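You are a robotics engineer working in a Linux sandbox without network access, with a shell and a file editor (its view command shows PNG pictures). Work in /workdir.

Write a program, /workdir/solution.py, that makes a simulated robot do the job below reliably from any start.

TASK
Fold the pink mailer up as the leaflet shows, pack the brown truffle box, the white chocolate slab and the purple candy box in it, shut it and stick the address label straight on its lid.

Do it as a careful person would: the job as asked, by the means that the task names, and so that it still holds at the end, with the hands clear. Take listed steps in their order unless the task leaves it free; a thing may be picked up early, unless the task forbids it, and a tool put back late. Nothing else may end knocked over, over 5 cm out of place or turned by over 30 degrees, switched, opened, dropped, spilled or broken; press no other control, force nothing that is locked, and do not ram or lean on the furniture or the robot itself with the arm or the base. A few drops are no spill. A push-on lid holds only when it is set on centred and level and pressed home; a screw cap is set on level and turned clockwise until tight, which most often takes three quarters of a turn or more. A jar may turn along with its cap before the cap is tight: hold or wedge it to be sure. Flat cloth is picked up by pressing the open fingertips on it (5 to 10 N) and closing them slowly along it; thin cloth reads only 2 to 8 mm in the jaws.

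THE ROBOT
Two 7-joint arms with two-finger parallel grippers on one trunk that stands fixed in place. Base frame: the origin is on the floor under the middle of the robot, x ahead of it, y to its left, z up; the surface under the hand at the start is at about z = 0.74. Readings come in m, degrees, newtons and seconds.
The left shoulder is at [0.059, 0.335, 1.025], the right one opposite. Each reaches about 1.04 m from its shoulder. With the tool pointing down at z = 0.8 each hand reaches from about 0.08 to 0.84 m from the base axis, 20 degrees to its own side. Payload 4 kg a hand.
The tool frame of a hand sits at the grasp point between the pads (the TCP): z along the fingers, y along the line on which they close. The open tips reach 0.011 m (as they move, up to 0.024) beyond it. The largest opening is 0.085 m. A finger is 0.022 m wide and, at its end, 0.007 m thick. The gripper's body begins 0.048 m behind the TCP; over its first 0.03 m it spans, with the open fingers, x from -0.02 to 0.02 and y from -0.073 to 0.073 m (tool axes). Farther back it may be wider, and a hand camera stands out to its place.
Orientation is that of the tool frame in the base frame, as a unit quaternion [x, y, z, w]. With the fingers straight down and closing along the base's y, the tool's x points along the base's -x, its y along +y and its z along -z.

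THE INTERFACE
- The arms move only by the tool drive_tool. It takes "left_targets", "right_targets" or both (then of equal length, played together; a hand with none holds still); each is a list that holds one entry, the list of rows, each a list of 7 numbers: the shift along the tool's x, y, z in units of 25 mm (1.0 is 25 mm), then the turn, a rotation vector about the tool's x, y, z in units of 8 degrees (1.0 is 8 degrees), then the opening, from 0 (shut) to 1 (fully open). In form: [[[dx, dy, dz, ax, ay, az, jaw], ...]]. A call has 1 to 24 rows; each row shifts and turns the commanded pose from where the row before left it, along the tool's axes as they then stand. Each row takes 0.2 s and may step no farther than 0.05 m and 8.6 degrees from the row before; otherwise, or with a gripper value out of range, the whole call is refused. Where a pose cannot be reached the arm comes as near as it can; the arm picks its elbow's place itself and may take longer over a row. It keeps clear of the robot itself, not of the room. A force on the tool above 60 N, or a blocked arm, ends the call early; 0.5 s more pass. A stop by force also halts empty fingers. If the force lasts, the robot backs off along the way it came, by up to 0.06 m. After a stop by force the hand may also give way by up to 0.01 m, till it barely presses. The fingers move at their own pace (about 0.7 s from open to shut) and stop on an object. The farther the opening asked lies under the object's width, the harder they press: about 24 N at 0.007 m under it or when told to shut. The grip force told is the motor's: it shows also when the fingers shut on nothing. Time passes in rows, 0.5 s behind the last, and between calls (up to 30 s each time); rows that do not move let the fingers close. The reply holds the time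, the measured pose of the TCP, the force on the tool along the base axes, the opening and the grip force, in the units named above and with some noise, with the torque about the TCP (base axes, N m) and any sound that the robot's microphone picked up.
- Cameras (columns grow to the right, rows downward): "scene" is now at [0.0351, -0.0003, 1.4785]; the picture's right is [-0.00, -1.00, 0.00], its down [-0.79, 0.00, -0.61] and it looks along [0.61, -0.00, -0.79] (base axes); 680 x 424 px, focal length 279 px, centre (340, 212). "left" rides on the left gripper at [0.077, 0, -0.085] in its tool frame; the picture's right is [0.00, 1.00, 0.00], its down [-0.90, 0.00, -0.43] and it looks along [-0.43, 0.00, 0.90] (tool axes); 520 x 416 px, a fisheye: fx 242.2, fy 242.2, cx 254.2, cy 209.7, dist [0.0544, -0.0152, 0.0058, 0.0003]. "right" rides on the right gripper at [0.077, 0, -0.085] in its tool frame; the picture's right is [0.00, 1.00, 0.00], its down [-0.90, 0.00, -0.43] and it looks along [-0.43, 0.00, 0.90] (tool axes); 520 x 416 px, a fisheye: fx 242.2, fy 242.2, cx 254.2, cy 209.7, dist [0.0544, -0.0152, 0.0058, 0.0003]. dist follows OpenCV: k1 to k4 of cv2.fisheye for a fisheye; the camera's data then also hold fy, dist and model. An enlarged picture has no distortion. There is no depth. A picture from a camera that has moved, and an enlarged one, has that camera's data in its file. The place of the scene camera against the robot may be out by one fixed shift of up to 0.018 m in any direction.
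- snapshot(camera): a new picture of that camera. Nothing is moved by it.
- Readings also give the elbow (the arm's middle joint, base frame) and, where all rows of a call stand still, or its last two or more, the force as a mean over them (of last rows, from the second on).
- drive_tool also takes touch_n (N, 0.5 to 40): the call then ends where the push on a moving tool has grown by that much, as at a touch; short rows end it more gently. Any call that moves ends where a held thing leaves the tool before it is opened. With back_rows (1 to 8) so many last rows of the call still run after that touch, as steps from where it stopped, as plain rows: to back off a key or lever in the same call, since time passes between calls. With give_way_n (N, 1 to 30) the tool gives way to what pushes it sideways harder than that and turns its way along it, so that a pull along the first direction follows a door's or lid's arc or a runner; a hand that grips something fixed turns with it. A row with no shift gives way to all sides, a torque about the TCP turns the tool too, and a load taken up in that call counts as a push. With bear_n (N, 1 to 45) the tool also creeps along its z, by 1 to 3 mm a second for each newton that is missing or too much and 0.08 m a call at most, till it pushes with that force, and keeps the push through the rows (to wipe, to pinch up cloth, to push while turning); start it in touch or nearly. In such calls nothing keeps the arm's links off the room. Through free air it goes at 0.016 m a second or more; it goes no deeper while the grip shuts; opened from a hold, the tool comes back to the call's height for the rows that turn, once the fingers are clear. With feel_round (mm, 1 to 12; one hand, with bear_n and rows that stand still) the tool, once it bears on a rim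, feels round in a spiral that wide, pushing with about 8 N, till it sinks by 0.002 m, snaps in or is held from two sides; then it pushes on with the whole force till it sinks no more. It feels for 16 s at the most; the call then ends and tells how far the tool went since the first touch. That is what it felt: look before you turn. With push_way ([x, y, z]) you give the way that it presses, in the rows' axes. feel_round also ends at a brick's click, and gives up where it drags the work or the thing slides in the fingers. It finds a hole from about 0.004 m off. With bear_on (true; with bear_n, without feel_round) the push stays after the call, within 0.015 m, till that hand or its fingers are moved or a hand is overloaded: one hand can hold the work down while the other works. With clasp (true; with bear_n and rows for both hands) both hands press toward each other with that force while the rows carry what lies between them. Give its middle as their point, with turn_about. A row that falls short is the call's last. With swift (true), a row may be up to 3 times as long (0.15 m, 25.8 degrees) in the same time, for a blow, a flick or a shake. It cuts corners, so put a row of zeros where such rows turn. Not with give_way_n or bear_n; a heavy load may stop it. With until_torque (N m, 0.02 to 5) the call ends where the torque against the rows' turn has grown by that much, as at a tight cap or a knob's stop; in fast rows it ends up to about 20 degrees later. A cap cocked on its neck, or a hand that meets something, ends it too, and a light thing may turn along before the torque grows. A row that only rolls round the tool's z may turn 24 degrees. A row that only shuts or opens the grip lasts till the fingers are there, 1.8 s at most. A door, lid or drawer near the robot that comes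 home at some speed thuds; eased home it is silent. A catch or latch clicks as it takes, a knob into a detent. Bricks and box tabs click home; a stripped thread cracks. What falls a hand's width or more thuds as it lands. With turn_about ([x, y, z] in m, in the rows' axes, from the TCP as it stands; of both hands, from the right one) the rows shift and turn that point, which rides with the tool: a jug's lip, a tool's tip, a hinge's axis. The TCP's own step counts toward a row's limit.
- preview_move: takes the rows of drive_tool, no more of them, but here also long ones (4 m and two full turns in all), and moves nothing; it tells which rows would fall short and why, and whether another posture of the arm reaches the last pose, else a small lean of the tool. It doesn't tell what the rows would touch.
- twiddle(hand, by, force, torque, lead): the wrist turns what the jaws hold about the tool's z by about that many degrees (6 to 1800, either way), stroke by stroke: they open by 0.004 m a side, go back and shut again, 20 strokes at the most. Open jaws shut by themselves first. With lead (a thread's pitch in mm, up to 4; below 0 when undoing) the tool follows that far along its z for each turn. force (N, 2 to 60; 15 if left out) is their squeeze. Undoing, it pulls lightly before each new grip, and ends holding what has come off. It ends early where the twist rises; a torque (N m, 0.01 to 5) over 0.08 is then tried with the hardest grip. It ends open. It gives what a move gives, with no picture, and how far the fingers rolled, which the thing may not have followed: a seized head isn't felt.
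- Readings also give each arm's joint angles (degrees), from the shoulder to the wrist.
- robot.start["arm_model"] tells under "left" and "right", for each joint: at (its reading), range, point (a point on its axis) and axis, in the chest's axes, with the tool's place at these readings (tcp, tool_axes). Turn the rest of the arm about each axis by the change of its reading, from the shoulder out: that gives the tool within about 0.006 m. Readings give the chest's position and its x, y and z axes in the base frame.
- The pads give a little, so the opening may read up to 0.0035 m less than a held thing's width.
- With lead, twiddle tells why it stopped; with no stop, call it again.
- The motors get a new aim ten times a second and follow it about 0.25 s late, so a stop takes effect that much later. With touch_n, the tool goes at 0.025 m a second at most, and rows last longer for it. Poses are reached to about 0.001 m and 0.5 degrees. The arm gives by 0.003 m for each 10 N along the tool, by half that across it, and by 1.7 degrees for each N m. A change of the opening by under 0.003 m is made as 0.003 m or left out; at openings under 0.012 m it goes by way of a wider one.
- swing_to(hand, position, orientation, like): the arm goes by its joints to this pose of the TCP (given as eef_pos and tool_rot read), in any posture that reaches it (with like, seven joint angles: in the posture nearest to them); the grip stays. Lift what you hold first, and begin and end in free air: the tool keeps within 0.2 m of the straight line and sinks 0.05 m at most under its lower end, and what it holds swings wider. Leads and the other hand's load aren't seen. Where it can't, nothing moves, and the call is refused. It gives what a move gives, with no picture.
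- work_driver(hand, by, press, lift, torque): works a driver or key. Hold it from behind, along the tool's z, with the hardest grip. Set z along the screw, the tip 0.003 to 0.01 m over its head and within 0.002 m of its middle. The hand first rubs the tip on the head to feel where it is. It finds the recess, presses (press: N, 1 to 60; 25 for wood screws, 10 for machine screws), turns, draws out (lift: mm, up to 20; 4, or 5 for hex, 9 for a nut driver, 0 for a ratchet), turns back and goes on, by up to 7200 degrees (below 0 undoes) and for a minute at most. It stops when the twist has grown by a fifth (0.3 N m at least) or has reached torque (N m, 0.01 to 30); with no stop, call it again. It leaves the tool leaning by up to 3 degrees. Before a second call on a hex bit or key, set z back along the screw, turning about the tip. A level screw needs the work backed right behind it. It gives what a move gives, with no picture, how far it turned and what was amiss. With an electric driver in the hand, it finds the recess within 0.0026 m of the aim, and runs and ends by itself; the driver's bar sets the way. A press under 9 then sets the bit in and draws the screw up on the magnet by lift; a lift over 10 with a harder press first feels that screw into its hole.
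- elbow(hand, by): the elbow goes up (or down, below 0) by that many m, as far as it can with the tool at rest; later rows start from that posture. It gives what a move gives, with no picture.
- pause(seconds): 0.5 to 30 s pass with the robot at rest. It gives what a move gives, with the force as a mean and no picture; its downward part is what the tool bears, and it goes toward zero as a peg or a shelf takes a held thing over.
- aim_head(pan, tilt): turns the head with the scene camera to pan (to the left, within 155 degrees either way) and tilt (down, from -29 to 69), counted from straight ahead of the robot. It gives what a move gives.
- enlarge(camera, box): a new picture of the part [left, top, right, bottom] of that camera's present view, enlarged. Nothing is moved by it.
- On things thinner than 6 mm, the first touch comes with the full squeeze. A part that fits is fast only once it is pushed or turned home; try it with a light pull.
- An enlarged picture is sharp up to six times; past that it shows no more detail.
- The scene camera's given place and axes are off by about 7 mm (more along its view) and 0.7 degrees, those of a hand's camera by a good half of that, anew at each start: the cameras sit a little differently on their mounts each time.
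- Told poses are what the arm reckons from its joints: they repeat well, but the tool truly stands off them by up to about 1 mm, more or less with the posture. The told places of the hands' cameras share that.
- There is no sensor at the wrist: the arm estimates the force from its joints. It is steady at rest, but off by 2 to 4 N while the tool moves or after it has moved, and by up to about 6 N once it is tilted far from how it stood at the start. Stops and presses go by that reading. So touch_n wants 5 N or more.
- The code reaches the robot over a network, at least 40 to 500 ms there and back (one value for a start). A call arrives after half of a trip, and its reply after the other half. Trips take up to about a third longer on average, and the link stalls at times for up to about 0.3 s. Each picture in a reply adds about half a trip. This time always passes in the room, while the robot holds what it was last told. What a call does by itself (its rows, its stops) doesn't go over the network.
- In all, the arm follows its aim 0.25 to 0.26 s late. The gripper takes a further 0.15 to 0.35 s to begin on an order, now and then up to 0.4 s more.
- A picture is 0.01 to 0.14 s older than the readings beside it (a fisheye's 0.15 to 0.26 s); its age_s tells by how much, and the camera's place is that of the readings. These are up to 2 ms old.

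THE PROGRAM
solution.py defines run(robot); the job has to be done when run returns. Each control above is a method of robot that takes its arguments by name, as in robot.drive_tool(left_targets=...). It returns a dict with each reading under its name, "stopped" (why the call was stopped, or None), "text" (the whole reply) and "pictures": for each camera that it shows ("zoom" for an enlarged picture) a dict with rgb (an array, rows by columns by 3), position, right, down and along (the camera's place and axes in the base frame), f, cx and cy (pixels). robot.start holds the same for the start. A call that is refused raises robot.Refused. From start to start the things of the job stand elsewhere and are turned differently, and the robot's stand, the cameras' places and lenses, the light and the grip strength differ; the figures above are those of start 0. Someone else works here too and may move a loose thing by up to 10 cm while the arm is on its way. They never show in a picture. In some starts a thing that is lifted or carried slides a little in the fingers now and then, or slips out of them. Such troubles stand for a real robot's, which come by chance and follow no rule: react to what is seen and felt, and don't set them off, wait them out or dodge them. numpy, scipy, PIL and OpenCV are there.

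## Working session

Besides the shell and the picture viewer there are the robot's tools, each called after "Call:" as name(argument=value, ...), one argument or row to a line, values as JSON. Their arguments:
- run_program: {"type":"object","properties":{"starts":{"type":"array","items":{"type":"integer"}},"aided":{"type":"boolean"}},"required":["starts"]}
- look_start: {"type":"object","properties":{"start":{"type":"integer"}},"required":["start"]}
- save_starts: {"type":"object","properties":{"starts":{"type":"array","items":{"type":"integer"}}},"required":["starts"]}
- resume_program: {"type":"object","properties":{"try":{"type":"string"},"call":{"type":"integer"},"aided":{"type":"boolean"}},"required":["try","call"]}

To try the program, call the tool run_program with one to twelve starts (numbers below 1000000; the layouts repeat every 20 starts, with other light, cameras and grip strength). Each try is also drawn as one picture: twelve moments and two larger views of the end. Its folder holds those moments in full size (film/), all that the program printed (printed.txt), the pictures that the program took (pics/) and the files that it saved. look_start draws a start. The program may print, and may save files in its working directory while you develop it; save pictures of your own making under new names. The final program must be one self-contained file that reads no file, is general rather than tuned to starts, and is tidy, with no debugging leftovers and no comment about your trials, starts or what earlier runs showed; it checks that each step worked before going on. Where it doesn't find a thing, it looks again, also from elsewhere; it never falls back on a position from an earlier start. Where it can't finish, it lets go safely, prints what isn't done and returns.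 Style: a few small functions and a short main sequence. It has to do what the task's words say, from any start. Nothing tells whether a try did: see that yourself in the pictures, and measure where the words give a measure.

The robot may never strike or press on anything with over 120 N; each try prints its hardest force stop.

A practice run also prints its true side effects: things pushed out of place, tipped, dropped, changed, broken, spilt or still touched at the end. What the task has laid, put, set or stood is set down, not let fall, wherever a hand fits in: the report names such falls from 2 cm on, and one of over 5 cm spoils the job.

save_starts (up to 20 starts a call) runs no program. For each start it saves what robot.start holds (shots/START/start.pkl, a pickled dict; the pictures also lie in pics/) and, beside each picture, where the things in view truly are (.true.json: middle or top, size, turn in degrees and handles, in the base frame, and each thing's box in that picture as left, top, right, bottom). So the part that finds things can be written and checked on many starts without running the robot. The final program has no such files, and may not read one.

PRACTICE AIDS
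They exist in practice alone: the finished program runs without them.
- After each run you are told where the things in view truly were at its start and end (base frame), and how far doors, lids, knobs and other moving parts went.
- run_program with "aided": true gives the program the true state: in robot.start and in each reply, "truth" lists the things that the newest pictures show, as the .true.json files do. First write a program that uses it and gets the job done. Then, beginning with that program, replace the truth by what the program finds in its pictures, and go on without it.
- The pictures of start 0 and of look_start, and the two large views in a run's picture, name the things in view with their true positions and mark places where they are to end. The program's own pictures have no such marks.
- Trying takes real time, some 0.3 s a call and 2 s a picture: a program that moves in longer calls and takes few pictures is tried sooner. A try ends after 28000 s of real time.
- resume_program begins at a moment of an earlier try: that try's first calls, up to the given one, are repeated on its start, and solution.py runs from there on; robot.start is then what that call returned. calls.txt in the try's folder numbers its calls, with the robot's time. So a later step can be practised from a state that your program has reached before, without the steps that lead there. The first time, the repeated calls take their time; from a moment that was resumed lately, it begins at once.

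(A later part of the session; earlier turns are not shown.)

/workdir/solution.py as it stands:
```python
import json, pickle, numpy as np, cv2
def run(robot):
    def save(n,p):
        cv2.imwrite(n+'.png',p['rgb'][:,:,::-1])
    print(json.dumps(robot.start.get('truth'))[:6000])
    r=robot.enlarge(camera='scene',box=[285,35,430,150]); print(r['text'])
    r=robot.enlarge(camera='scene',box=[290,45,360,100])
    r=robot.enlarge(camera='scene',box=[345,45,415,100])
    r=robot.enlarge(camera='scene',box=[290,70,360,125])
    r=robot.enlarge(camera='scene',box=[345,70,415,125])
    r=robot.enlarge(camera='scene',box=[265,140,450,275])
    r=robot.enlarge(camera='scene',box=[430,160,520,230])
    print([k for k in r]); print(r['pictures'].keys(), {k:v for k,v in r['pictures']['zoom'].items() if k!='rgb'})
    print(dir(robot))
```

Call:
run_program(
  starts=[4],
  aided=true,
)

```text
start 4: the program ran to its end; ended at 4 s after 7 calls; force stops 0; side effects: none; picture: runs/002_start4/film.png
truly, at the start (base frame, m): pink mailer middle [0.465, -0.02, 0.749], turned -90.0 degrees; brown truffle box middle [0.53, 0.318, 0.757], turned -133.0 degrees; pink mailer inside top [0.469, -0.02, 0.751], turned -90.0 degrees; white chocolate slab middle [0.688, 0.226, 0.756], turned 98.0 degrees; purple candy box middle [0.64, 0.358, 0.757], turned 137.0 degrees; address label middle [0.513, -0.34, 0.824], turned -90.0 degrees; pink mailer right back ear middle [0.552, -0.135, 0.749], turned to 0.0 degrees (shut 90.0, open 0.0); pink mailer right outer wall middle [0.465, -0.145, 0.749], turned to 0.0 degrees (shut 90.0, open 0.0); pink mailer right wall top middle [0.465, -0.18, 0.749], turned to -0.0 degrees (shut 90.0, open 0.0); pink mailer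 right inner wall middle [0.465, -0.214, 0.749], turned to -0.0 degrees (shut 90.0, open 0.0); pink mailer right lid wing middle [0.64, -0.125, 0.749], turned to 0.0 degrees (shut 90.0, open 0.0); pink mailer back wall middle [0.553, -0.02, 0.749], turned to -0.0 degrees (shut 90.0, open 0.0); label feeder middle [0.571, -0.34, 0.785], turned -90.0 degrees; pink mailer right front ear middle [0.378, -0.135, 0.749], turned to -0.0 degrees (shut 90.0, open 0.0); parcel board middle [0.56, -0.02, 0.744], turned -90.0 degrees; pink mailer lid middle [0.639, -0.02, 0.749], turned to 0.0 degrees (shut 90.0, open 0.0)
truly, at the end (base frame, m): pink mailer middle [0.465, -0.02, 0.749], turned -90.0 degrees; brown truffle box middle [0.53, 0.318, 0.757], turned -133.0 degrees; pink mailer inside top [0.469, -0.02, 0.751], turned -90.0 degrees; white chocolate slab middle [0.688, 0.226, 0.756], turned 98.0 degrees; purple candy box middle [0.64, 0.358, 0.757], turned 137.0 degrees; address label middle [0.513, -0.34, 0.824], turned -90.0 degrees; pink mailer right back ear middle [0.552, -0.135, 0.749], turned to 0.0 degrees (shut 90.0, open 0.0); pink mailer right outer wall middle [0.465, -0.145, 0.749], turned to 0.0 degrees (shut 90.0, open 0.0); pink mailer right wall top middle [0.465, -0.18, 0.749], turned to -0.0 degrees (shut 90.0, open 0.0); pink mailer right inner wall middle [0.465, -0.214, 0.749], turned to -0.0 degrees (shut 90.0, open 0.0); pink mailer right lid wing middle [0.64, -0.125, 0.749], turned to 0.0 degrees (shut 90.0, open 0.0); pink mailer back wall middle [0.553, -0.02, 0.749], turned to -0.0 degrees (shut 90.0, open 0.0); label feeder middle [0.571, -0.34, 0.785], turned -90.0 degrees; pink mailer right front ear middle [0.378, -0.135, 0.749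], turned to -0.0 degrees (shut 90.0, open 0.0); parcel board middle [0.56, -0.02, 0.744], turned -90.0 degrees; pink mailer lid middle [0.639, -0.02, 0.749], turned to 0.0 degrees (shut 90.0, open 0.0)
truly, parts that move: pink mailer right back ear turns from 90 (shut) to 0 (open) degrees: 0 at the start, 0 to 0 on the way, 0 at the end; pink mailer right outer wall turns from 90 (shut) to 0 (open) degrees: 0 at the start, 0 to 0 on the way, 0 at the end; pink mailer right wall top turns from 90 (shut) to 0 (open) degrees: -0 at the start, -0 to -0 on the way, -0 at the end; pink mailer right inner wall turns from 90 (shut) to 0 (open) degrees: -0 at the start, -0 to -0 on the way, -0 at the end; pink mailer right lid wing turns from 90 (shut) to 0 (open) degrees: 0 at the start, 0 to 0 on the way, 0 at the end; pink mailer back wall turns from 90 (shut) to 0 (open) degrees: -0 at the start, -0 to -0 on the way, -0 at the end; pink mailer right front ear turns from 90 (shut) to 0 (open) degrees: -0 at the start, -0 to -0 on the way, -0 at the end; pink mailer lid turns from 90 (shut) to 0 (open) degrees: 0 at the start, 0 to 0 on the way, 0 at the end
.465, -0.145, 0.749], "moves": "turns", "axis": [-1.0, 0.0, 0.0], "pivot": [0.465, -0.113, 0.749], "now": 0.0, "shut_open": [90.0, 0.0]}, {"name": "pink mailer right wall top", "centre": [0.465, -0.18, 0.749], "moves": "turns", "axis": [-1.0, 0.0, 0.0], "pivot": [0.465, -0.176, 0.749], "now": -0.0, "shut_open": [90.0, 0.0]}, {"name": "pink mailer right inner wall", "centre": [0.465, -0.214, 0.749], "handles": [[0.465, -0.237, 0.749]], "moves": "turns", "axis": [-1.0, 0.0, 0.0], "pivot": [0.465, -0.183, 0.749], "now": -0.0, "shut_open": [90.0, 0.0]}, {"name": "pink mailer right lid wing", "centre": [0.64, -0.125, 0.749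], "handles": [[0.651, -0.148, 0.749]], "moves": "turns", "axis": [-1.0, 0.0, 0.0], "pivot": [0.638, -0.102, 0.749], "now": 0.0, "shut_open": [90.0, 0.0]}, {"name": "pink mailer back wall", "centre": [0.553, -0.02, 0.749], "moves": "turns", "axis": [0.0, -1.0, 0.0], "pivot": [0.522, -0.02, 0.749], "now": -0.0, "shut_open": [90.0, 0.0]}, {"name": "label feeder", "centre": [0.571, -0.34, 0.785], "size": [0.12, 0.118, 0.075], "yaw": -90.0, "tilt": 0, "foot_top_z": [0.748, 0.823]}, {"name": "pink mailer right front ear", "centre": [0.378, -0.135, 0.749], "handles": [[0.382, -0.154, 0.749]], "moves": "turns", "axis": [-1.0, 0.0, 0.0], "pivot": [0.376, -0.11, 0.749], "now": -0.0, "shut_open": [90.0, 0.0]}, {"name": "parcel board", "centre": [0.56, -0.02, 0.744], "size": [0.8, 0.46, 0.008], "yaw": -90.0, "tilt": 0, "foot_top_z": [0.74, 0.748]}, {"name": "pink mailer lid", "centre": [0.639, -0.02, 0.749], "moves": "turns", "axis": [0.0, -1.0, 0.0], "pivot": [0.585, -0.02, 0.749], "now": 0.0, "shut_open": [90.0, 0.0]}]
3.69 times; it has an f, cx and cy of its own
['stopped', 'text', '6.06 times; it has an f, cx and cy of its own', 'truth', 'pictures']
dict_keys(['zoom']) {'position': array([0.0319, 0.0048, 1.475 ]), 'right': array([ 0.0543, -0.9985,  0.    ]), 'down': array([-0.8111, -0.0441, -0.5833]), 'along': array([ 0.5824,  0.0317, -0.8123]), 'f': 1821.8, 'cx': -477.7, 'cy': 315.0, 'age_s': 0.087}
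['Refused', '__class__', '__delattr__', '__dict__', '__dir__', '__doc__', '__eq__', '__firstlineno__', '__format__', '__ge__', '__getattr__', '__getattribute__', '__getstate__', '__gt__', '__hash__', '__init__', '__init_subclass__', '__le__', '__lt__', '__module__', '__ne__', '__new__', '__reduce__', '__reduce_ex__', '__repr__', '__setattr__', '__sizeof__', '__static_attributes__', '__str__', '__subclasshook__', '__weakref__', '_answer', '_n', 'start']
```

```bash
cd /workdir; ls -R runs | head -60; cat runs/002_start4/calls.txt; head -c 3000 runs/002_start4/printed.txt
```

```text
runs:
002_start4

runs/002_start4:
calls.txt
film
film.png
pics
printed.txt
solution.py

runs/002_start4/film:
00_0s.png
01_0s.png
02_0s.png
03_0s.png
04_0s.png
05_0s.png
06_4s.png
07_4s.png
08_4s.png
09_4s.png
10_4s.png
11_4s.png

runs/002_start4/pics:
000_left.json
000_left.png
000_right.json
000_right.png
000_scene.json
000_scene.png
001_zoom.json
001_zoom.png
002_zoom.json
002_zoom.png
003_zoom.json
003_zoom.png
004_zoom.json
004_zoom.png
005_zoom.json
005_zoom.png
006_zoom.json
006_zoom.png
007_zoom.json
007_zoom.png
1 0.2 s enlarge
2 0.8 s enlarge
3 1.4 s enlarge
4 2.0 s enlarge
5 2.6 s enlarge
6 3.2 s enlarge
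7 3.8 s enlarge
[{"name": "pink mailer", "centre": [0.465, -0.02, 0.749], "size": [0.186, 0.113, 0.003], "yaw": -90.0, "tilt": 0, "foot_top_z": [0.748, 0.751]}, {"name": "brown truffle box", "centre": [0.53, 0.318, 0.757], "size": [0.09, 0.04, 0.019], "yaw": -133.0, "tilt": 0, "foot_top_z": [0.748, 0.767]}, {"name": "pink mailer inside", "top": [0.469, -0.02, 0.751], "size": [0.142, 0.086], "yaw": -90.0}, {"name": "white chocolate slab", "centre": [0.688, 0.226, 0.756], "size": [0.085, 0.04, 0.016], "yaw": 98.0, "tilt": 0, "foot_top_z": [0.748, 0.764]}, {"name": "purple candy box", "centre": [0.64, 0.358, 0.757], "size": [0.06, 0.042, 0.019], "yaw": 137.0, "tilt": 0, "foot_top_z": [0.748, 0.767]}, {"name": "address label", "centre": [0.513, -0.34, 0.824], "size": [0.07, 0.05, 0.0], "yaw": -90.0, "tilt": 0, "foot_top_z": [0.823, 0.824]}, {"name": "pink mailer right back ear", "centre": [0.552, -0.135, 0.749], "handles": [[0.548, -0.154, 0.749]], "moves": "turns", "axis": [-1.0, 0.0, 0.0], "pivot": [0.554, -0.11, 0.749], "now": 0.0, "shut_open": [90.0, 0.0]}, {"name": "pink mailer right outer wall", "centre": [0.465, -0.145, 0.749], "moves": "turns", "axis": [-1.0, 0.0, 0.0], "pivot": [0.465, -0.113, 0.749], "now": 0.0, "shut_open": [90.0, 0.0]}, {"name": "pink mailer right wall top", "centre": [0.465, -0.18, 0.749], "moves": "turns", "axis": [-1.0, 0.0, 0.0], "pivot": [0.465, -0.176, 0.749], "now": -0.0, "shut_open": [90.0, 0.0]}, {"name": "pink mailer right inner wall", "centre": [0.465, -0.214, 0.749], "handles": [[0.465, -0.237, 0.749]], "moves": "turns", "axis": [-1.0, 0.0, 0.0], "pivot": [0.465, -0.183, 0.749], "now": -0.0, "shut_open": [90.0, 0.0]}, {"name": "pink mailer right lid wing", "centre": [0.64, -0.125, 0.749], "handles": [[0.651, -0.148, 0.749]], "moves":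 "turns", "axis": [-1.0, 0.0, 0.0], "pivot": [0.638, -0.102, 0.749], "now": 0.0, "shut_open": [90.0, 0.0]}, {"name": "pink mailer back wall", "centre": [0.553, -0.02, 0.749], "moves": "turns", "axis": [0.0, -1.0, 0.0], "pivot": [0.522, -0.02, 0.749], "now": -0.0, "shut_open": [90.0, 0.0]}, {"name": "label feeder", "centre": [0.571, -0.34, 0.785], "size": [0.12, 0.118, 0.075], "yaw": -90.0, "tilt": 0, "foot_top_z": [0.748, 0.823]}, {"name": "pink mailer right front ear", "centre": [0.378, -0.135, 0.749], "handles": [[0.382, -0.154, 0.749]], "moves": "turns", "axis": [-1.0, 0.0, 0.0], "pivot": [0.376, -0.11, 0.749], "now": -0.0, "shut_open": [90.0, 0.0]}, {"name": "parcel board", "centre": [0.56, -0.02, 0.744], "size": [0.8, 0.46, 0.008], "yaw": -90.0, "tilt": 0, "foot_top_z": [0.74, 0.748]}, {"name": "pink mailer lid", "centre": [0.639, -0.02, 0.749], "moves": "turns", "axis": [0.0, -1.0, 0.0], "pivot": [0.585, -0.02, 0.749], "now": 0.0, "shut_open": [90.0, 0.0]}]
3.69 times; it has an f, cx and cy of its own
['stopped', 'text', '6.06 times; it has an f, cx and cy of its own', 'truth', 'pictures']
dict_keys(['zoom']) {'position': array([0.0319, 0.0048, 1.475 ]), 'right': array([ 0.0543, -0.9985,  0
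```

View /workdir/runs/002_start4/pics/001_zoom.png

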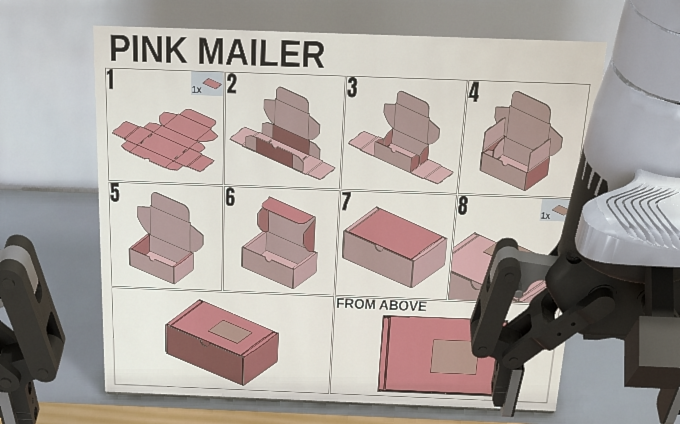

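View /workdir/runs/002_start4/pics/002_zoom.png

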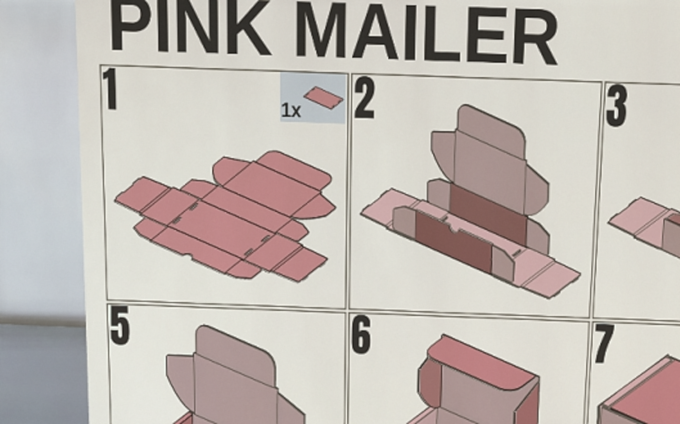

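View /workdir/runs/002_start4/pics/003_zoom.png

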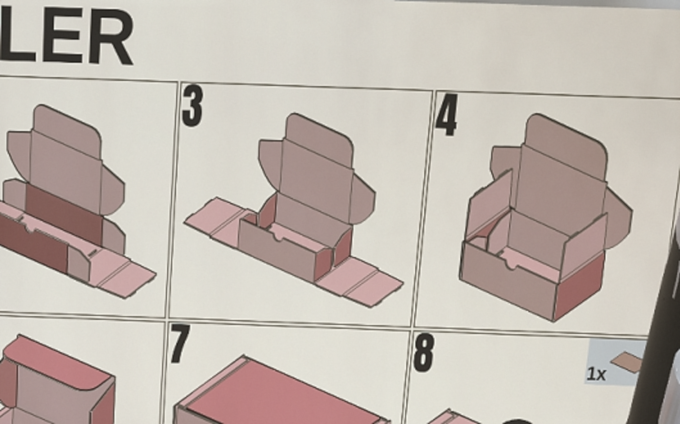

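View /workdir/runs/002_start4/pics/006_zoom.png

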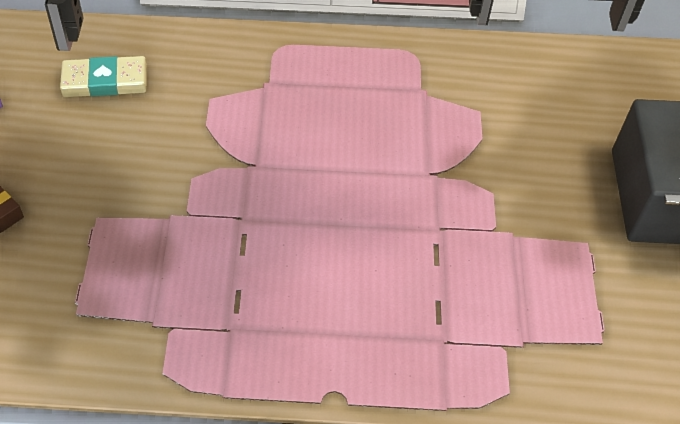

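View /workdir/runs/002_start4/pics/007_zoom.png

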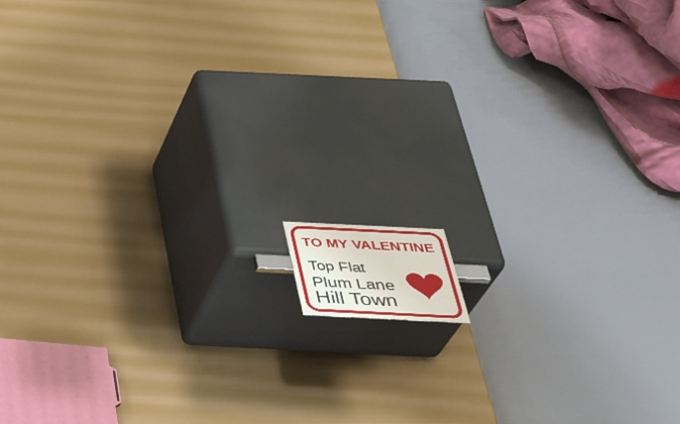

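View /workdir/runs/002_start4/film.png

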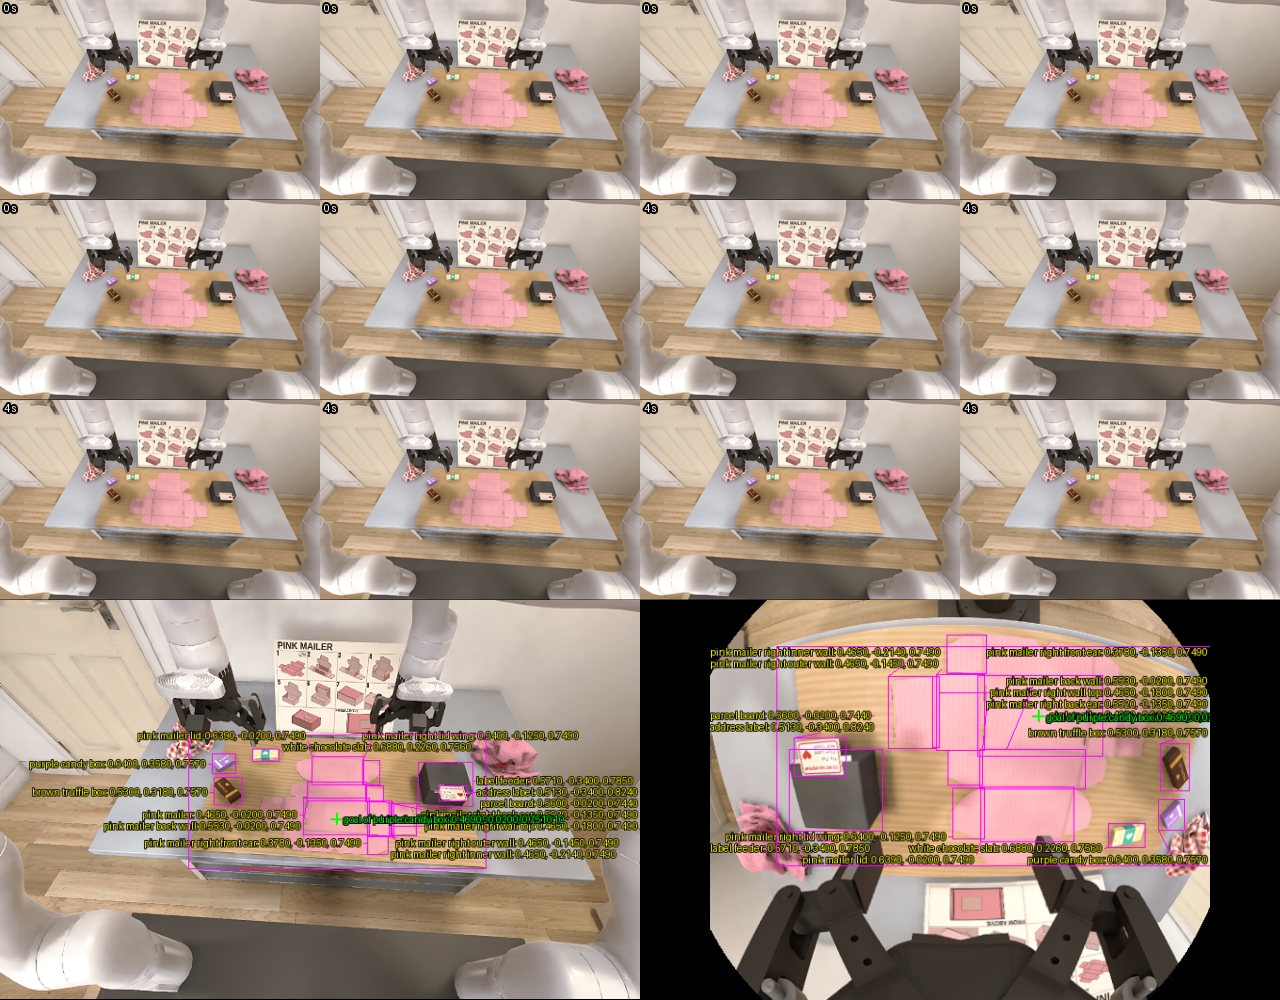

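```bash
cd /workdir; mkdir -p dev; cat > dev/base.py <<'E'
import json, time
import numpy as np, cv2
from scipy.spatial.transform import Rotation as Rot

def rz(a): return Rot.from_euler('z',a,degrees=True).as_matrix()
def rax(ax,a):
    ax=np.asarray(ax,float); return Rot.from_rotvec(ax/np.linalg.norm(ax)*np.radians(a)).as_matrix()
DOWN=np.diag([-1.,1.,-1.])
def V(*a): return np.array(a,float)
class Bot:
    def __init__(s,robot):
        s.r=robot; s.last=robot.start; s.rd=dict(robot.start); s.p={}; s.R={}; s.jaw={}
        for h in ('left','right'):
            s.sync(h); s.jaw[h]=min(1,s.rd[h+'_gripper_width']/0.085)
    def pos(s,h): return np.array(s.rd[h+'_eef_pos'])
    def rot(s,h): return Rot.from_quat(s.rd[h+'_tool_rot']).as_matrix()
    def sync(s,h): s.p[h]=s.pos(h); s.R[h]=s.rot(h)
    def take(s,r):
        s.last=r; s.rd.update(r); return r
    def rows(s,h,way,step,turn):
        out=[]; p,R,j=s.p[h],s.R[h],s.jaw[h]
        for w in way:
            p1=p if w[0] is None else np.array(w[0],float); R1=R if len(w)<2 or w[1] is None else w[1]; j1=j if len(w)<3 or w[2] is None else w[2]
            rv=Rot.from_matrix(R.T@R1).as_rotvec()
            n=max(1,int(np.ceil(np.linalg.norm(p1-p)/step-1e-6)),int(np.ceil(np.degrees(np.linalg.norm(rv))/turn-1e-6)))
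            for i in range(1,n+1):
                out.append((p+(p1-p)*i/n,R@Rot.from_rotvec(rv*i/n).as_matrix(),j1))
            p,R,j=p1,R1,j1
        return out
    def go(s,left=None,right=None,step=0.04,turn=8,**kw):
        P={h:s.rows(h,w,step,turn) for h,w in (('left',left),('right',right)) if w}
        n=max(len(v) for v in P.values())
        for v in P.values(): v+= [v[-1]]*(n-len(v))
        for k in range(0,n,24):
            a={}
            for h,v in P.items():
                rows=[]
                for p,R,j in v[k:k+24]:
                    d=s.R[h].T@(p-s.p[h])/0.025; rv=np.degrees(Rot.from_matrix(s.R[h].T@R).as_rotvec())/8
                    rows.append([float(x) for x in (*d,*rv,j)]); s.p[h],s.R[h],s.jaw[h]=p,R,j
                a[h+'_targets']=[rows]
            r=s.take(s.r.drive_tool(**a,**kw))
            if r['stopped']:
                for h in P: s.sync(h)
                break
        return r
    def show(s,tag=''):
        r=s.last
        print(tag,'t',r.get('clock'),'stop',r.get('stopped'))
        for h in ('left','right'):
            print('  ',h[0],s.rd[h+'_eef_pos'],'err',np.round((s.pos(h)-s.p[h])*1000,1),'F',s.rd[h+'_contact_force'],'w',s.rd[h+'_gripper_width'])
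E
cat > dev/e.py <<'E'
def run(robot):
    b=Bot(robot); T={}
    def tr(r):
        for t in r.get('truth',[]): T.setdefault(t['name'],t)
    t0=time.time()
    r=b.go(left=[(V(0.45,0.15,1.0),DOWN)],right=[(V(0.45,-0.25,1.0),DOWN)]); print(r['text']); print(r['pictures'].keys(), time.time()-t0); tr(r)
    r=b.go(left=[(V(0.6,0.08,0.95),DOWN)],right=[(V(0.42,-0.34,0.92),DOWN)]); tr(r); b.show()
    tr(robot.snapshot(camera='left'))
    tr(robot.snapshot(camera='right'))
    r=b.go(left=[(V(0.62,0.0,1.0),rax([0,1,0],-20)@DOWN)]); tr(r); b.show()
    tr(robot.snapshot(camera='left'))
    r=b.go(left=[(V(0.45,0.3,1.0),DOWN)]); tr(r); b.show()
    r=robot.enlarge(camera='scene',box=[345,100,425,150])
    r=robot.enlarge(camera='scene',box=[285,100,365,150])
    r=robot.enlarge(camera='scene',box=[345,70,425,120])
    for t in T.values(): print(t)
E
cat dev/base.py dev/e.py > solution.py
```

```text
(no output)
```

Call:
run_program(
  starts=[4],
  aided=true,
)

```text
start 4: the program ran to its end; ended at 12 s after 10 calls; force stops 0; side effects: none; picture: runs/003_start4/film.png
truly, at the start (base frame, m): pink mailer middle [0.465, -0.02, 0.749], turned -90.0 degrees; brown truffle box middle [0.53, 0.318, 0.757], turned -133.0 degrees; pink mailer inside top [0.469, -0.02, 0.751], turned -90.0 degrees; white chocolate slab middle [0.688, 0.226, 0.756], turned 98.0 degrees; purple candy box middle [0.64, 0.358, 0.757], turned 137.0 degrees; address label middle [0.513, -0.34, 0.824], turned -90.0 degrees; pink mailer right back ear middle [0.552, -0.135, 0.749], turned to 0.0 degrees (shut 90.0, open 0.0); pink mailer right outer wall middle [0.465, -0.145, 0.749], turned to 0.0 degrees (shut 90.0, open 0.0); pink mailer right wall top middle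 [0.465, -0.18, 0.749], turned to -0.0 degrees (shut 90.0, open 0.0); pink mailer right inner wall middle [0.465, -0.214, 0.749], turned to -0.0 degrees (shut 90.0, open 0.0); pink mailer right lid wing middle [0.64, -0.125, 0.749], turned to 0.0 degrees (shut 90.0, open 0.0); pink mailer back wall middle [0.553, -0.02, 0.749], turned to -0.0 degrees (shut 90.0, open 0.0); label feeder middle [0.571, -0.34, 0.785], turned -90.0 degrees; pink mailer right front ear middle [0.378, -0.135, 0.749], turned to -0.0 degrees (shut 90.0, open 0.0); parcel board middle [0.56, -0.02, 0.744], turned -90.0 degrees; pink mailer lid middle [0.639, -0.02, 0.749], turned to 0.0 degrees (shut 90.0, open 0.0)
truly, at the end (base frame, m): pink mailer middle [0.465, -0.02, 0.749], turned -90.0 degrees; brown truffle box middle [0.53, 0.318, 0.757], turned -133.0 degrees; pink mailer inside top [0.469, -0.02, 0.751], turned -90.0 degrees; white chocolate slab middle [0.688, 0.226, 0.756], turned 98.0 degrees; purple candy box middle [0.64, 0.358, 0.757], turned 137.0 degrees; address label middle [0.513, -0.34, 0.824], turned -90.0 degrees; label feeder middle [0.571, -0.34, 0.785], turned -90.0 degrees; pink mailer right inner wall middle [0.465, -0.214, 0.749], turned to -0.0 degrees (shut 90.0, open 0.0); pink mailer right wall top middle [0.465, -0.18, 0.749], turned to -0.0 degrees (shut 90.0, open 0.0); pink mailer right outer wall middle [0.465, -0.145, 0.749], turned to 0.0 degrees (shut 90.0, open 0.0); pink mailer right front ear middle [0.378, -0.135, 0.749], turned to -0.0 degrees (shut 90.0, open 0.0); pink mailer left inner wall middle [0.465, 0.174, 0.749], turned to -0.0 degrees (shut 90.0, open 0.0); pink mailer left wall top middle [0.465, 0.14, 0.749], turned to -0.0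 degrees (shut 90.0, open 0.0); pink mailer right back ear middle [0.552, -0.135, 0.749], turned to 0.0 degrees (shut 90.0, open 0.0); pink mailer left outer wall middle [0.465, 0.105, 0.749], turned to 0.0 degrees (shut 90.0, open 0.0); pink mailer left front ear middle [0.378, 0.095, 0.749], turned to -0.0 degrees (shut 90.0, open 0.0)
truly, parts that move: pink mailer right back ear turns from 90 (shut) to 0 (open) degrees: 0 at the start, 0 to 0 on the way, 0 at the end; pink mailer right outer wall turns from 90 (shut) to 0 (open) degrees: 0 at the start, 0 to 0 on the way, 0 at the end; pink mailer right wall top turns from 90 (shut) to 0 (open) degrees: -0 at the start, -0 to -0 on the way, -0 at the end; pink mailer right inner wall turns from 90 (shut) to 0 (open) degrees: -0 at the start, -0 to -0 on the way, -0 at the end; pink mailer right lid wing turns from 90 (shut) to 0 (open) degrees: 0 at the start, 0 to 0 on the way, 0 at the end; pink mailer back wall turns from 90 (shut) to 0 (open) degrees: -0 at the start, -0 to -0 on the way, -0 at the end; pink mailer right front ear turns from 90 (shut) to 0 (open) degrees: -0 at the start, -0 to -0 on the way, -0 at the end; pink mailer lid turns from 90 (shut) to 0 (open) degrees: 0 at the start, 0 to 0 on the way, 0 at the end
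ter wall', 'centre': [0.465, 0.105, 0.749], 'moves': 'turns', 'axis': [1.0, 0.0, 0.0], 'pivot': [0.465, 0.073, 0.749], 'now': 0.0, 'shut_open': [90.0, 0.0]}
{'name': 'pink mailer right wall top', 'centre': [0.465, -0.18, 0.749], 'moves': 'turns', 'axis': [-1.0, 0.0, 0.0], 'pivot': [0.465, -0.176, 0.749], 'now': -0.0, 'shut_open': [90.0, 0.0]}
{'name': 'label feeder', 'centre': [0.571, -0.34, 0.785], 'size': [0.12, 0.118, 0.075], 'yaw': -90.0, 'tilt': 0, 'foot_top_z': [0.748, 0.823]}
{'name': 'pink mailer left front ear', 'centre': [0.378, 0.095, 0.749], 'handles': [[0.382, 0.115, 0.749]], 'moves': 'turns', 'axis': [1.0, 0.0, 0.0], 'pivot': [0.376, 0.07, 0.749], 'now': -0.0, 'shut_open': [90.0, 0.0]}
{'name': 'pink mailer right outer wall', 'centre': [0.465, -0.145, 0.749], 'moves': 'turns', 'axis': [-1.0, 0.0, 0.0], 'pivot': [0.465, -0.113, 0.749], 'now': 0.0, 'shut_open': [90.0, 0.0]}
{'name': 'pink mailer left back ear', 'centre': [0.552, 0.095, 0.749], 'handles': [[0.548, 0.115, 0.749]], 'moves': 'turns', 'axis': [1.0, 0.0, 0.0], 'pivot': [0.554, 0.07, 0.749], 'now': 0.0, 'shut_open': [90.0, 0.0]}
{'name': 'pink mailer right front ear', 'centre': [0.378, -0.135, 0.749], 'handles': [[0.382, -0.154, 0.749]], 'moves': 'turns', 'axis': [-1.0, 0.0, 0.0], 'pivot': [0.376, -0.11, 0.749], 'now': -0.0, 'shut_open': [90.0, 0.0]}
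{'name': 'pink mailer left lid wing', 'centre': [0.64, 0.085, 0.749], 'handles': [[0.651, 0.108, 0.749]], 'moves': 'turns', 'axis': [1.0, 0.0, 0.0], 'pivot': [0.638, 0.062, 0.749], 'now': 0.0, 'shut_open': [90.0, 0.0]}
{'name': 'pink mailer lid', 'centre': [0.639, -0.02, 0.749], 'moves': 'turns', 'axis': [0.0, -1.0, 0.0], 'pivot': [0.585, -0.02, 0.749], 'now': 0.0, 'shut_open': [90.0, 0.0]}
{'name': 'pink mailer back wall', 'centre': [0.553, -0.02, 0.749], 'moves': 'turns', 'axis': [0.0, -1.0, 0.0], 'pivot': [0.522, -0.02, 0.749], 'now': -0.0, 'shut_open': [90.0, 0.0]}
{'name': 'parcel board', 'centre': [0.56, -0.02, 0.744], 'size': [0.8, 0.46, 0.008], 'yaw': -90.0, 'tilt': 0, 'foot_top_z': [0.74, 0.748]}
{'name': 'pink mailer tuck flap', 'centre': [0.722, -0.02, 0.749], 'handles': [[0.742, -0.02, 0.749]], 'moves': 'turns', 'axis': [0.0, -1.0, 0.0], 'pivot': [0.694, -0.02, 0.749], 'now': 0.0, 'shut_open': [90.0, 0.0]}
{'name': 'pink mailer right back ear', 'centre': [0.552, -0.135, 0.749], 'handles': [[0.548, -0.154, 0.749]], 'moves': 'turns', 'axis': [-1.0, 0.0, 0.0], 'pivot': [0.554, -0.11, 0.749], 'now': 0.0, 'shut_open': [90.0, 0.0]}
```

```bash
cd /workdir; head -c 3000 runs/003_start4/printed.txt; ls runs/003_start4/pics/*.png; cat runs/003_start4/calls.txt
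```

```text
clock: 1.5
left_eef_pos: [0.4498, 0.1503, 0.9997]
left_tool_rot: [0.0, 1.0, 0.001, -0.001]
left_contact_force: [0.2, -0.8, 1.9]
left_moment: [0.1, 0.01, -0.05]
left_gripper_width: 0.0853
left_gripper_force: 0.0
left_joint angles: [-1.7, 23.4, -37.8, 91.3, 15.0, 70.6, 141.1]
left_elbow: [0.2228, 0.3411, 1.4131]
right_eef_pos: [0.4495, -0.2496, 0.9998]
right_tool_rot: [-0.001, 1.0, 0.003, 0.002]
right_contact_force: [-1.8, -1.8, 1.4]
right_moment: [0.51, -0.12, -0.34]
right_gripper_width: 0.0853
right_gripper_force: 0.1
right_joint angles: [-21.0, 20.0, -43.6, 97.1, 14.5, 68.4, 154.0]
right_elbow: [0.188, -0.3868, 1.4221]
left joints allow a turn about the tool's z of: [80.0, -360.0]
right joints allow a turn about the tool's z of: [350.0, -70.0]
chest position: [-0.0001, 0.0, 1.0248]
chest axes: [[1.0, -0.0001, 0.0], [0.0001, 1.0, 0.0], [0.0, 0.0, 1.0]]
head pan, tilt: [3.1, 54.3]
dict_keys([]) 2.617784023284912
 t 3.4 stop None
   l [0.6005, 0.0794, 0.9496] err [ 0.5 -0.6 -0.4] F [-0.7, -0.7, 1.7] w 0.0853
   r [0.4187, -0.3402, 0.9204] err [-1.3 -0.2  0.4] F [-1.6, -0.7, 0.0] w 0.0853
 t 6.2 stop None
   l [0.6198, -0.0003, 0.9999] err [-0.2 -0.3 -0.1] F [-2.1, 0.2, -1.2] w 0.0853
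   r [0.419, -0.3401, 0.9204] err [-1.  -0.1  0.4] F [-1.2, 0.0, -0.7] w 0.0853
 t 9.7 stop None
   l [0.4499, 0.3003, 1.0002] err [-0.1  0.3  0.2] F [-0.7, -1.9, 0.1] w 0.0853
   r [0.4196, -0.3397, 0.9203] err [-0.4  0.3  0.3] F [0.0, 0.9, -0.9] w 0.0853
{'name': 'pink mailer', 'centre': [0.465, -0.02, 0.749], 'size': [0.186, 0.113, 0.003], 'yaw': -90.0, 'tilt': 0, 'foot_top_z': [0.748, 0.751]}
{'name': 'brown truffle box', 'centre': [0.53, 0.318, 0.757], 'size': [0.09, 0.04, 0.019], 'yaw': -133.0, 'tilt': 0, 'foot_top_z': [0.748, 0.767]}
{'name': 'pink mailer inside', 'top': [0.469, -0.02, 0.751], 'size': [0.142, 0.086], 'yaw': -90.0}
{'name': 'white chocolate slab', 'centre': [0.688, 0.226, 0.756], 'size': [0.085, 0.04, 0.016], 'yaw': 98.0, 'tilt': 0, 'foot_top_z': [0.748, 0.764]}
{'name': 'purple candy box', 'centre': [0.64, 0.358, 0.757], 'size': [0.06, 0.042, 0.019], 'yaw': 137.0, 'tilt': 0, 'foot_top_z': [0.748, 0.767]}
{'name': 'address label', 'centre': [0.513, -0.34, 0.824], 'size': [0.07, 0.05, 0.0], 'yaw': -90.0, 'tilt': 0, 'foot_top_z': [0.823, 0.824]}
{'name': 'pink mailer left wall top', 'centre': [0.465, 0.14, 0.749], 'moves': 'turns', 'axis': [1.0, 0.0, 0.0], 'pivot': [0.465, 0.136, 0.749], 'now': -0.0, 'shut_open': [90.0, 0.0]}
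{'name': 'pink mailer left inner wall', 'centre': [0.465, 0.174, 0.749], 'handles': [[0.465, 0.198, 0.749]], 'moves': 'turns', 'axis': [1.0, 0.0, 0.0], 'pivot': [0.465, 0.143, 0.749], 'now': -0.0, 'shut_open': [90.0, 0.0]}
{'name': 'pink mailer right inner wall', 'centre': [0.465, -0.214, 0.749], 'handles': [[0.465, -0.237, 0.749]], 'moves': 'turns', 'axis': [-1.0, 0.0, 0.0], 'pivot': [0.465, -0.183, 0.749], 'now': -0.0, 'shut_open': [90.0, 0.0]}
{'name': 'pink mailer left outer wall', 'centre': [0.465, 0.105, 0.749], 'moves':runs/003_start4/pics/000_left.png
runs/003_start4/pics/000_right.png
runs/003_start4/pics/000_scene.png
runs/003_start4/pics/003_left.png
runs/003_start4/pics/004_right.png
runs/003_start4/pics/007_left.png
runs/003_start4/pics/009_zoom.png
runs/003_start4/pics/010_zoom.png
runs/003_start4/pics/011_zoom.png
1 1.5 s drive_tool
2 3.4 s drive_tool
3 3.8 s snapshot
4 4.4 s snapshot
5 6.2 s drive_tool
6 6.7 s snapshot
7 9.7 s drive_tool
8 10.2 s enlarge
9 10.7 s enlarge
10 11.3 s enlarge
```

View /workdir/runs/003_start4/pics/009_zoom.png

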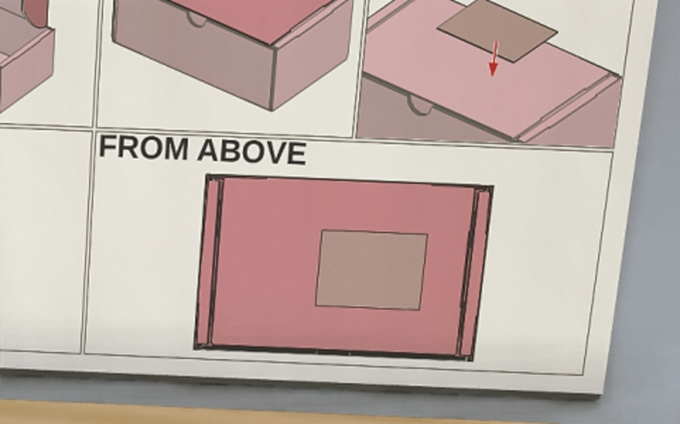

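View /workdir/runs/003_start4/pics/011_zoom.png

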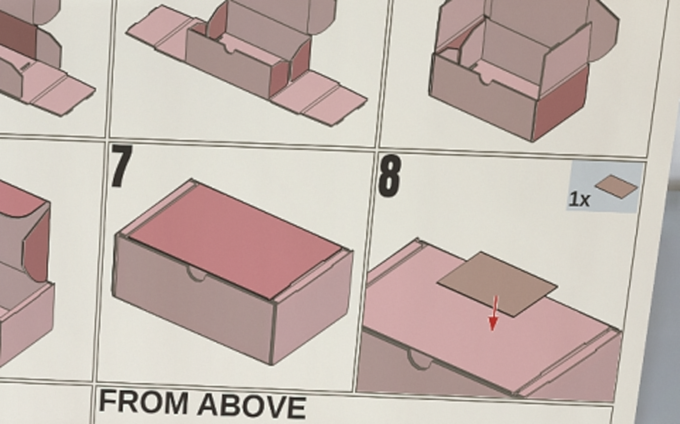

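View /workdir/runs/003_start4/pics/003_left.png

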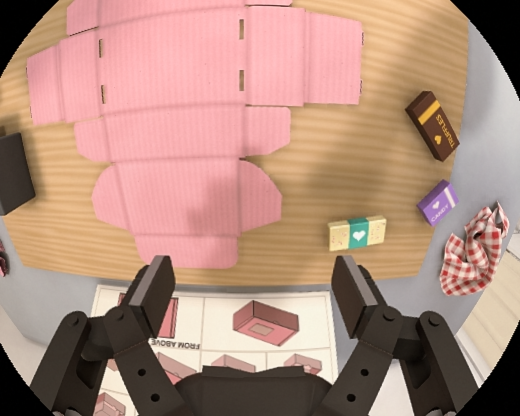

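View /workdir/runs/003_start4/pics/004_right.png

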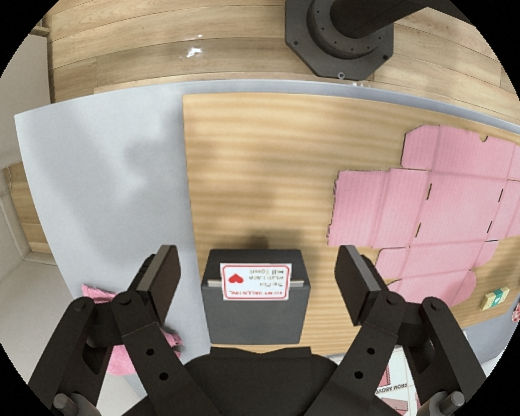

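```bash
cd /workdir; cat > dev/vis.py <<'E'
import json, numpy as np, cv2
def load(path):
    c=json.load(open(path+'.json')); c['rgb']=cv2.imread(path+'.png')[:,:,::-1]
    for k in ('position','right','down','along'): c[k]=np.array(c[k])
    return c
def project(c,P):
    d=np.asarray(P,float)-c['position']
    x,y,z=d@c['right'],d@c['down'],d@c['along']
    if c.get('model')=='fisheye':
        r=np.hypot(x,y)+1e-12; th=np.arctan2(r,z); k=c['dist']
        td=th*(1+k[0]*th**2+k[1]*th**4+k[2]*th**6+k[3]*th**8)
        return np.stack([c['cx']+c['f']*td*x/r,c['cy']+c['fy']*td*y/r],-1)
    z=np.maximum(z,1e-6)
    return np.stack([c['cx']+c['f']*x/z,c['cy']+c['f']*y/z],-1)
def top(c,x0,x1,y0,y1,z,res):
    xs=np.arange(x1,x0,-res); ys=np.arange(y1,y0,-res)
    X,Y=np.meshgrid(xs,ys,indexing='ij')
    uv=project(c,np.stack([X,Y,np.full_like(X,z)],-1)).astype(np.float32)
    return cv2.remap(c['rgb'],uv[...,0],uv[...,1],cv2.INTER_CUBIC)
E
python3 - <<'E'
import sys; sys.path.insert(0,'dev')
from vis import *
c=load('runs/002_start4/pics/006_zoom')
im=top(c,0.465-0.15,0.465+0.31,-0.02-0.25,-0.02+0.25,0.751,0.0004)[:,:,::-1].copy()
for i in range(0,im.shape[0],25): cv2.line(im,(0,i),(8 if i%125 else 25,i),(0,0,0),1)
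for i in range(0,im.shape[1],25): cv2.line(im,(i,0),(i,8 if i%125 else 25),(0,0,0),1)
cv2.imwrite('pics/top.png',im)
E
```

```text
(no output)
```

View /workdir/pics/top.png

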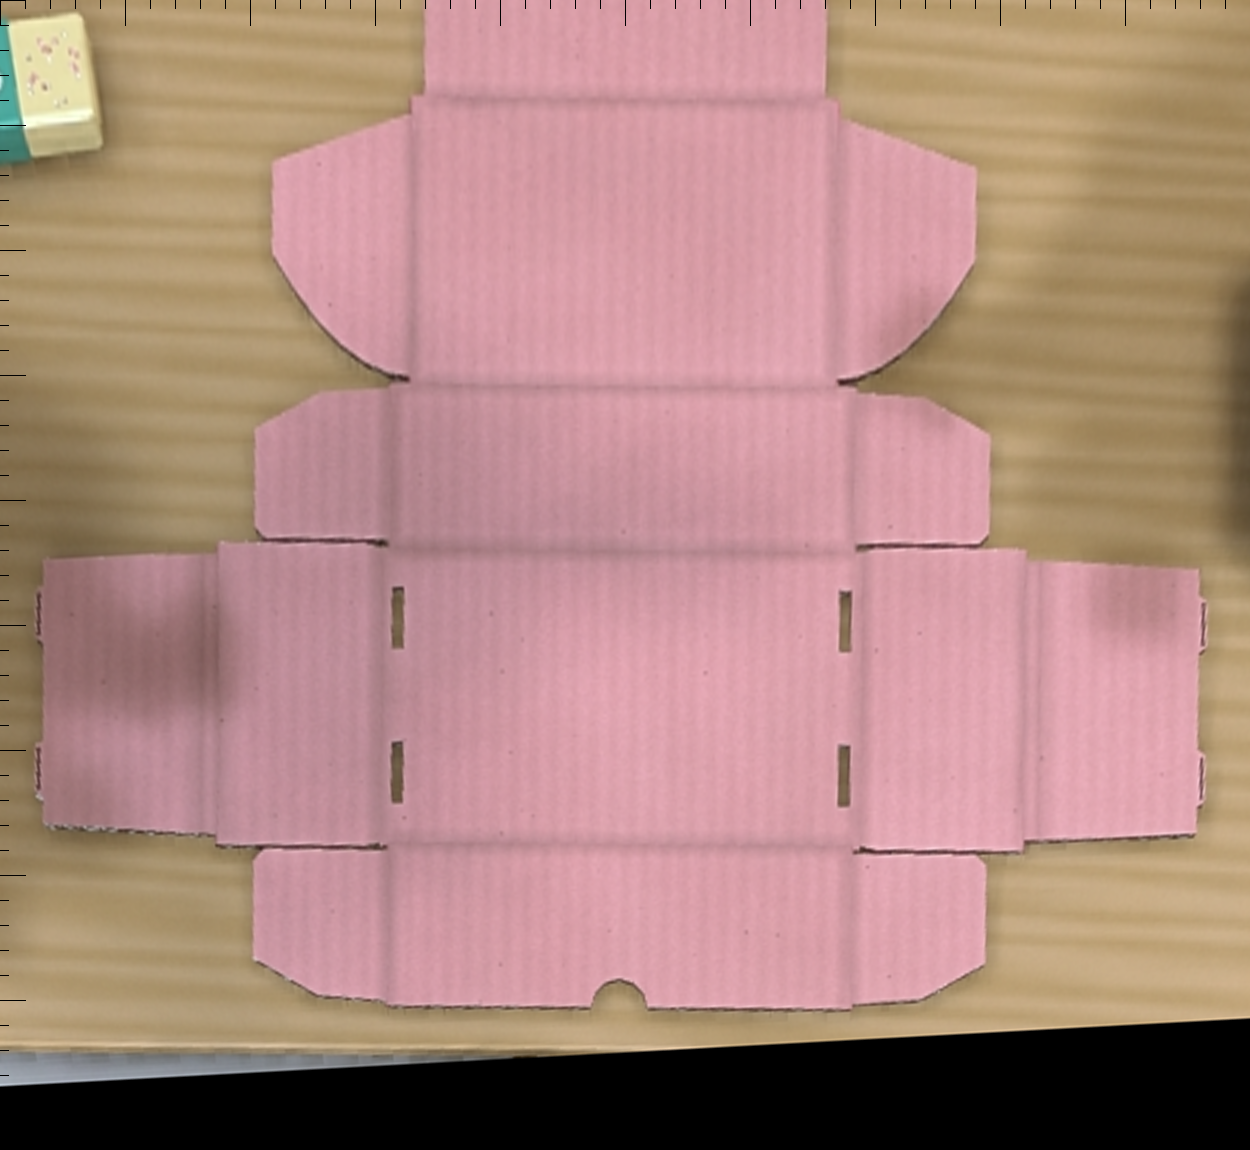

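```bash
cd /workdir; cat > dev/e.py <<'E'
def frame(z,x):
    z=np.array(z,float); z/=np.linalg.norm(z); x=np.array(x,float); x-=z*(x@z); x/=np.linalg.norm(x)
    return np.column_stack([x,np.cross(z,x),z])
def run(robot):
    b=Bot(robot)
    c=robot.start['pictures']['scene']
    # left hand's camera looks at the right gripper
    RL=frame([0,-1,-0.48],[0,0,1])
    r=b.go(left=[(V(0.45,0.25,1.0),DOWN)],right=[(V(0.45,-0.15,0.92),DOWN,0)]); b.show()
    print(robot.preview_move(left_targets=[[[0,0,0,10,0,0,1]]])['text'])
    RL=frame([0,-1,-0.48],[0,0,-1])
    for RL in (frame([0,-1,0.48*0],[-1,0,0]),):
        r=b.go(left=[(V(0.527,0.15,0.98),rax([0,0,1],25.5)@RL)]); b.show()
    robot.snapshot(camera='left')
    robot.enlarge(camera='left',box=[104,90,404,330])
    r=b.go(right=[(None,rz(90)@DOWN,0)]); b.show()
    robot.enlarge(camera='left',box=[104,90,404,330])
    r=b.go(right=[(None,None,1)]*6); b.show()
    robot.enlarge(camera='left',box=[104,90,404,330])
E
cat dev/base.py dev/e.py > solution.py
```

```text
(no output)
```

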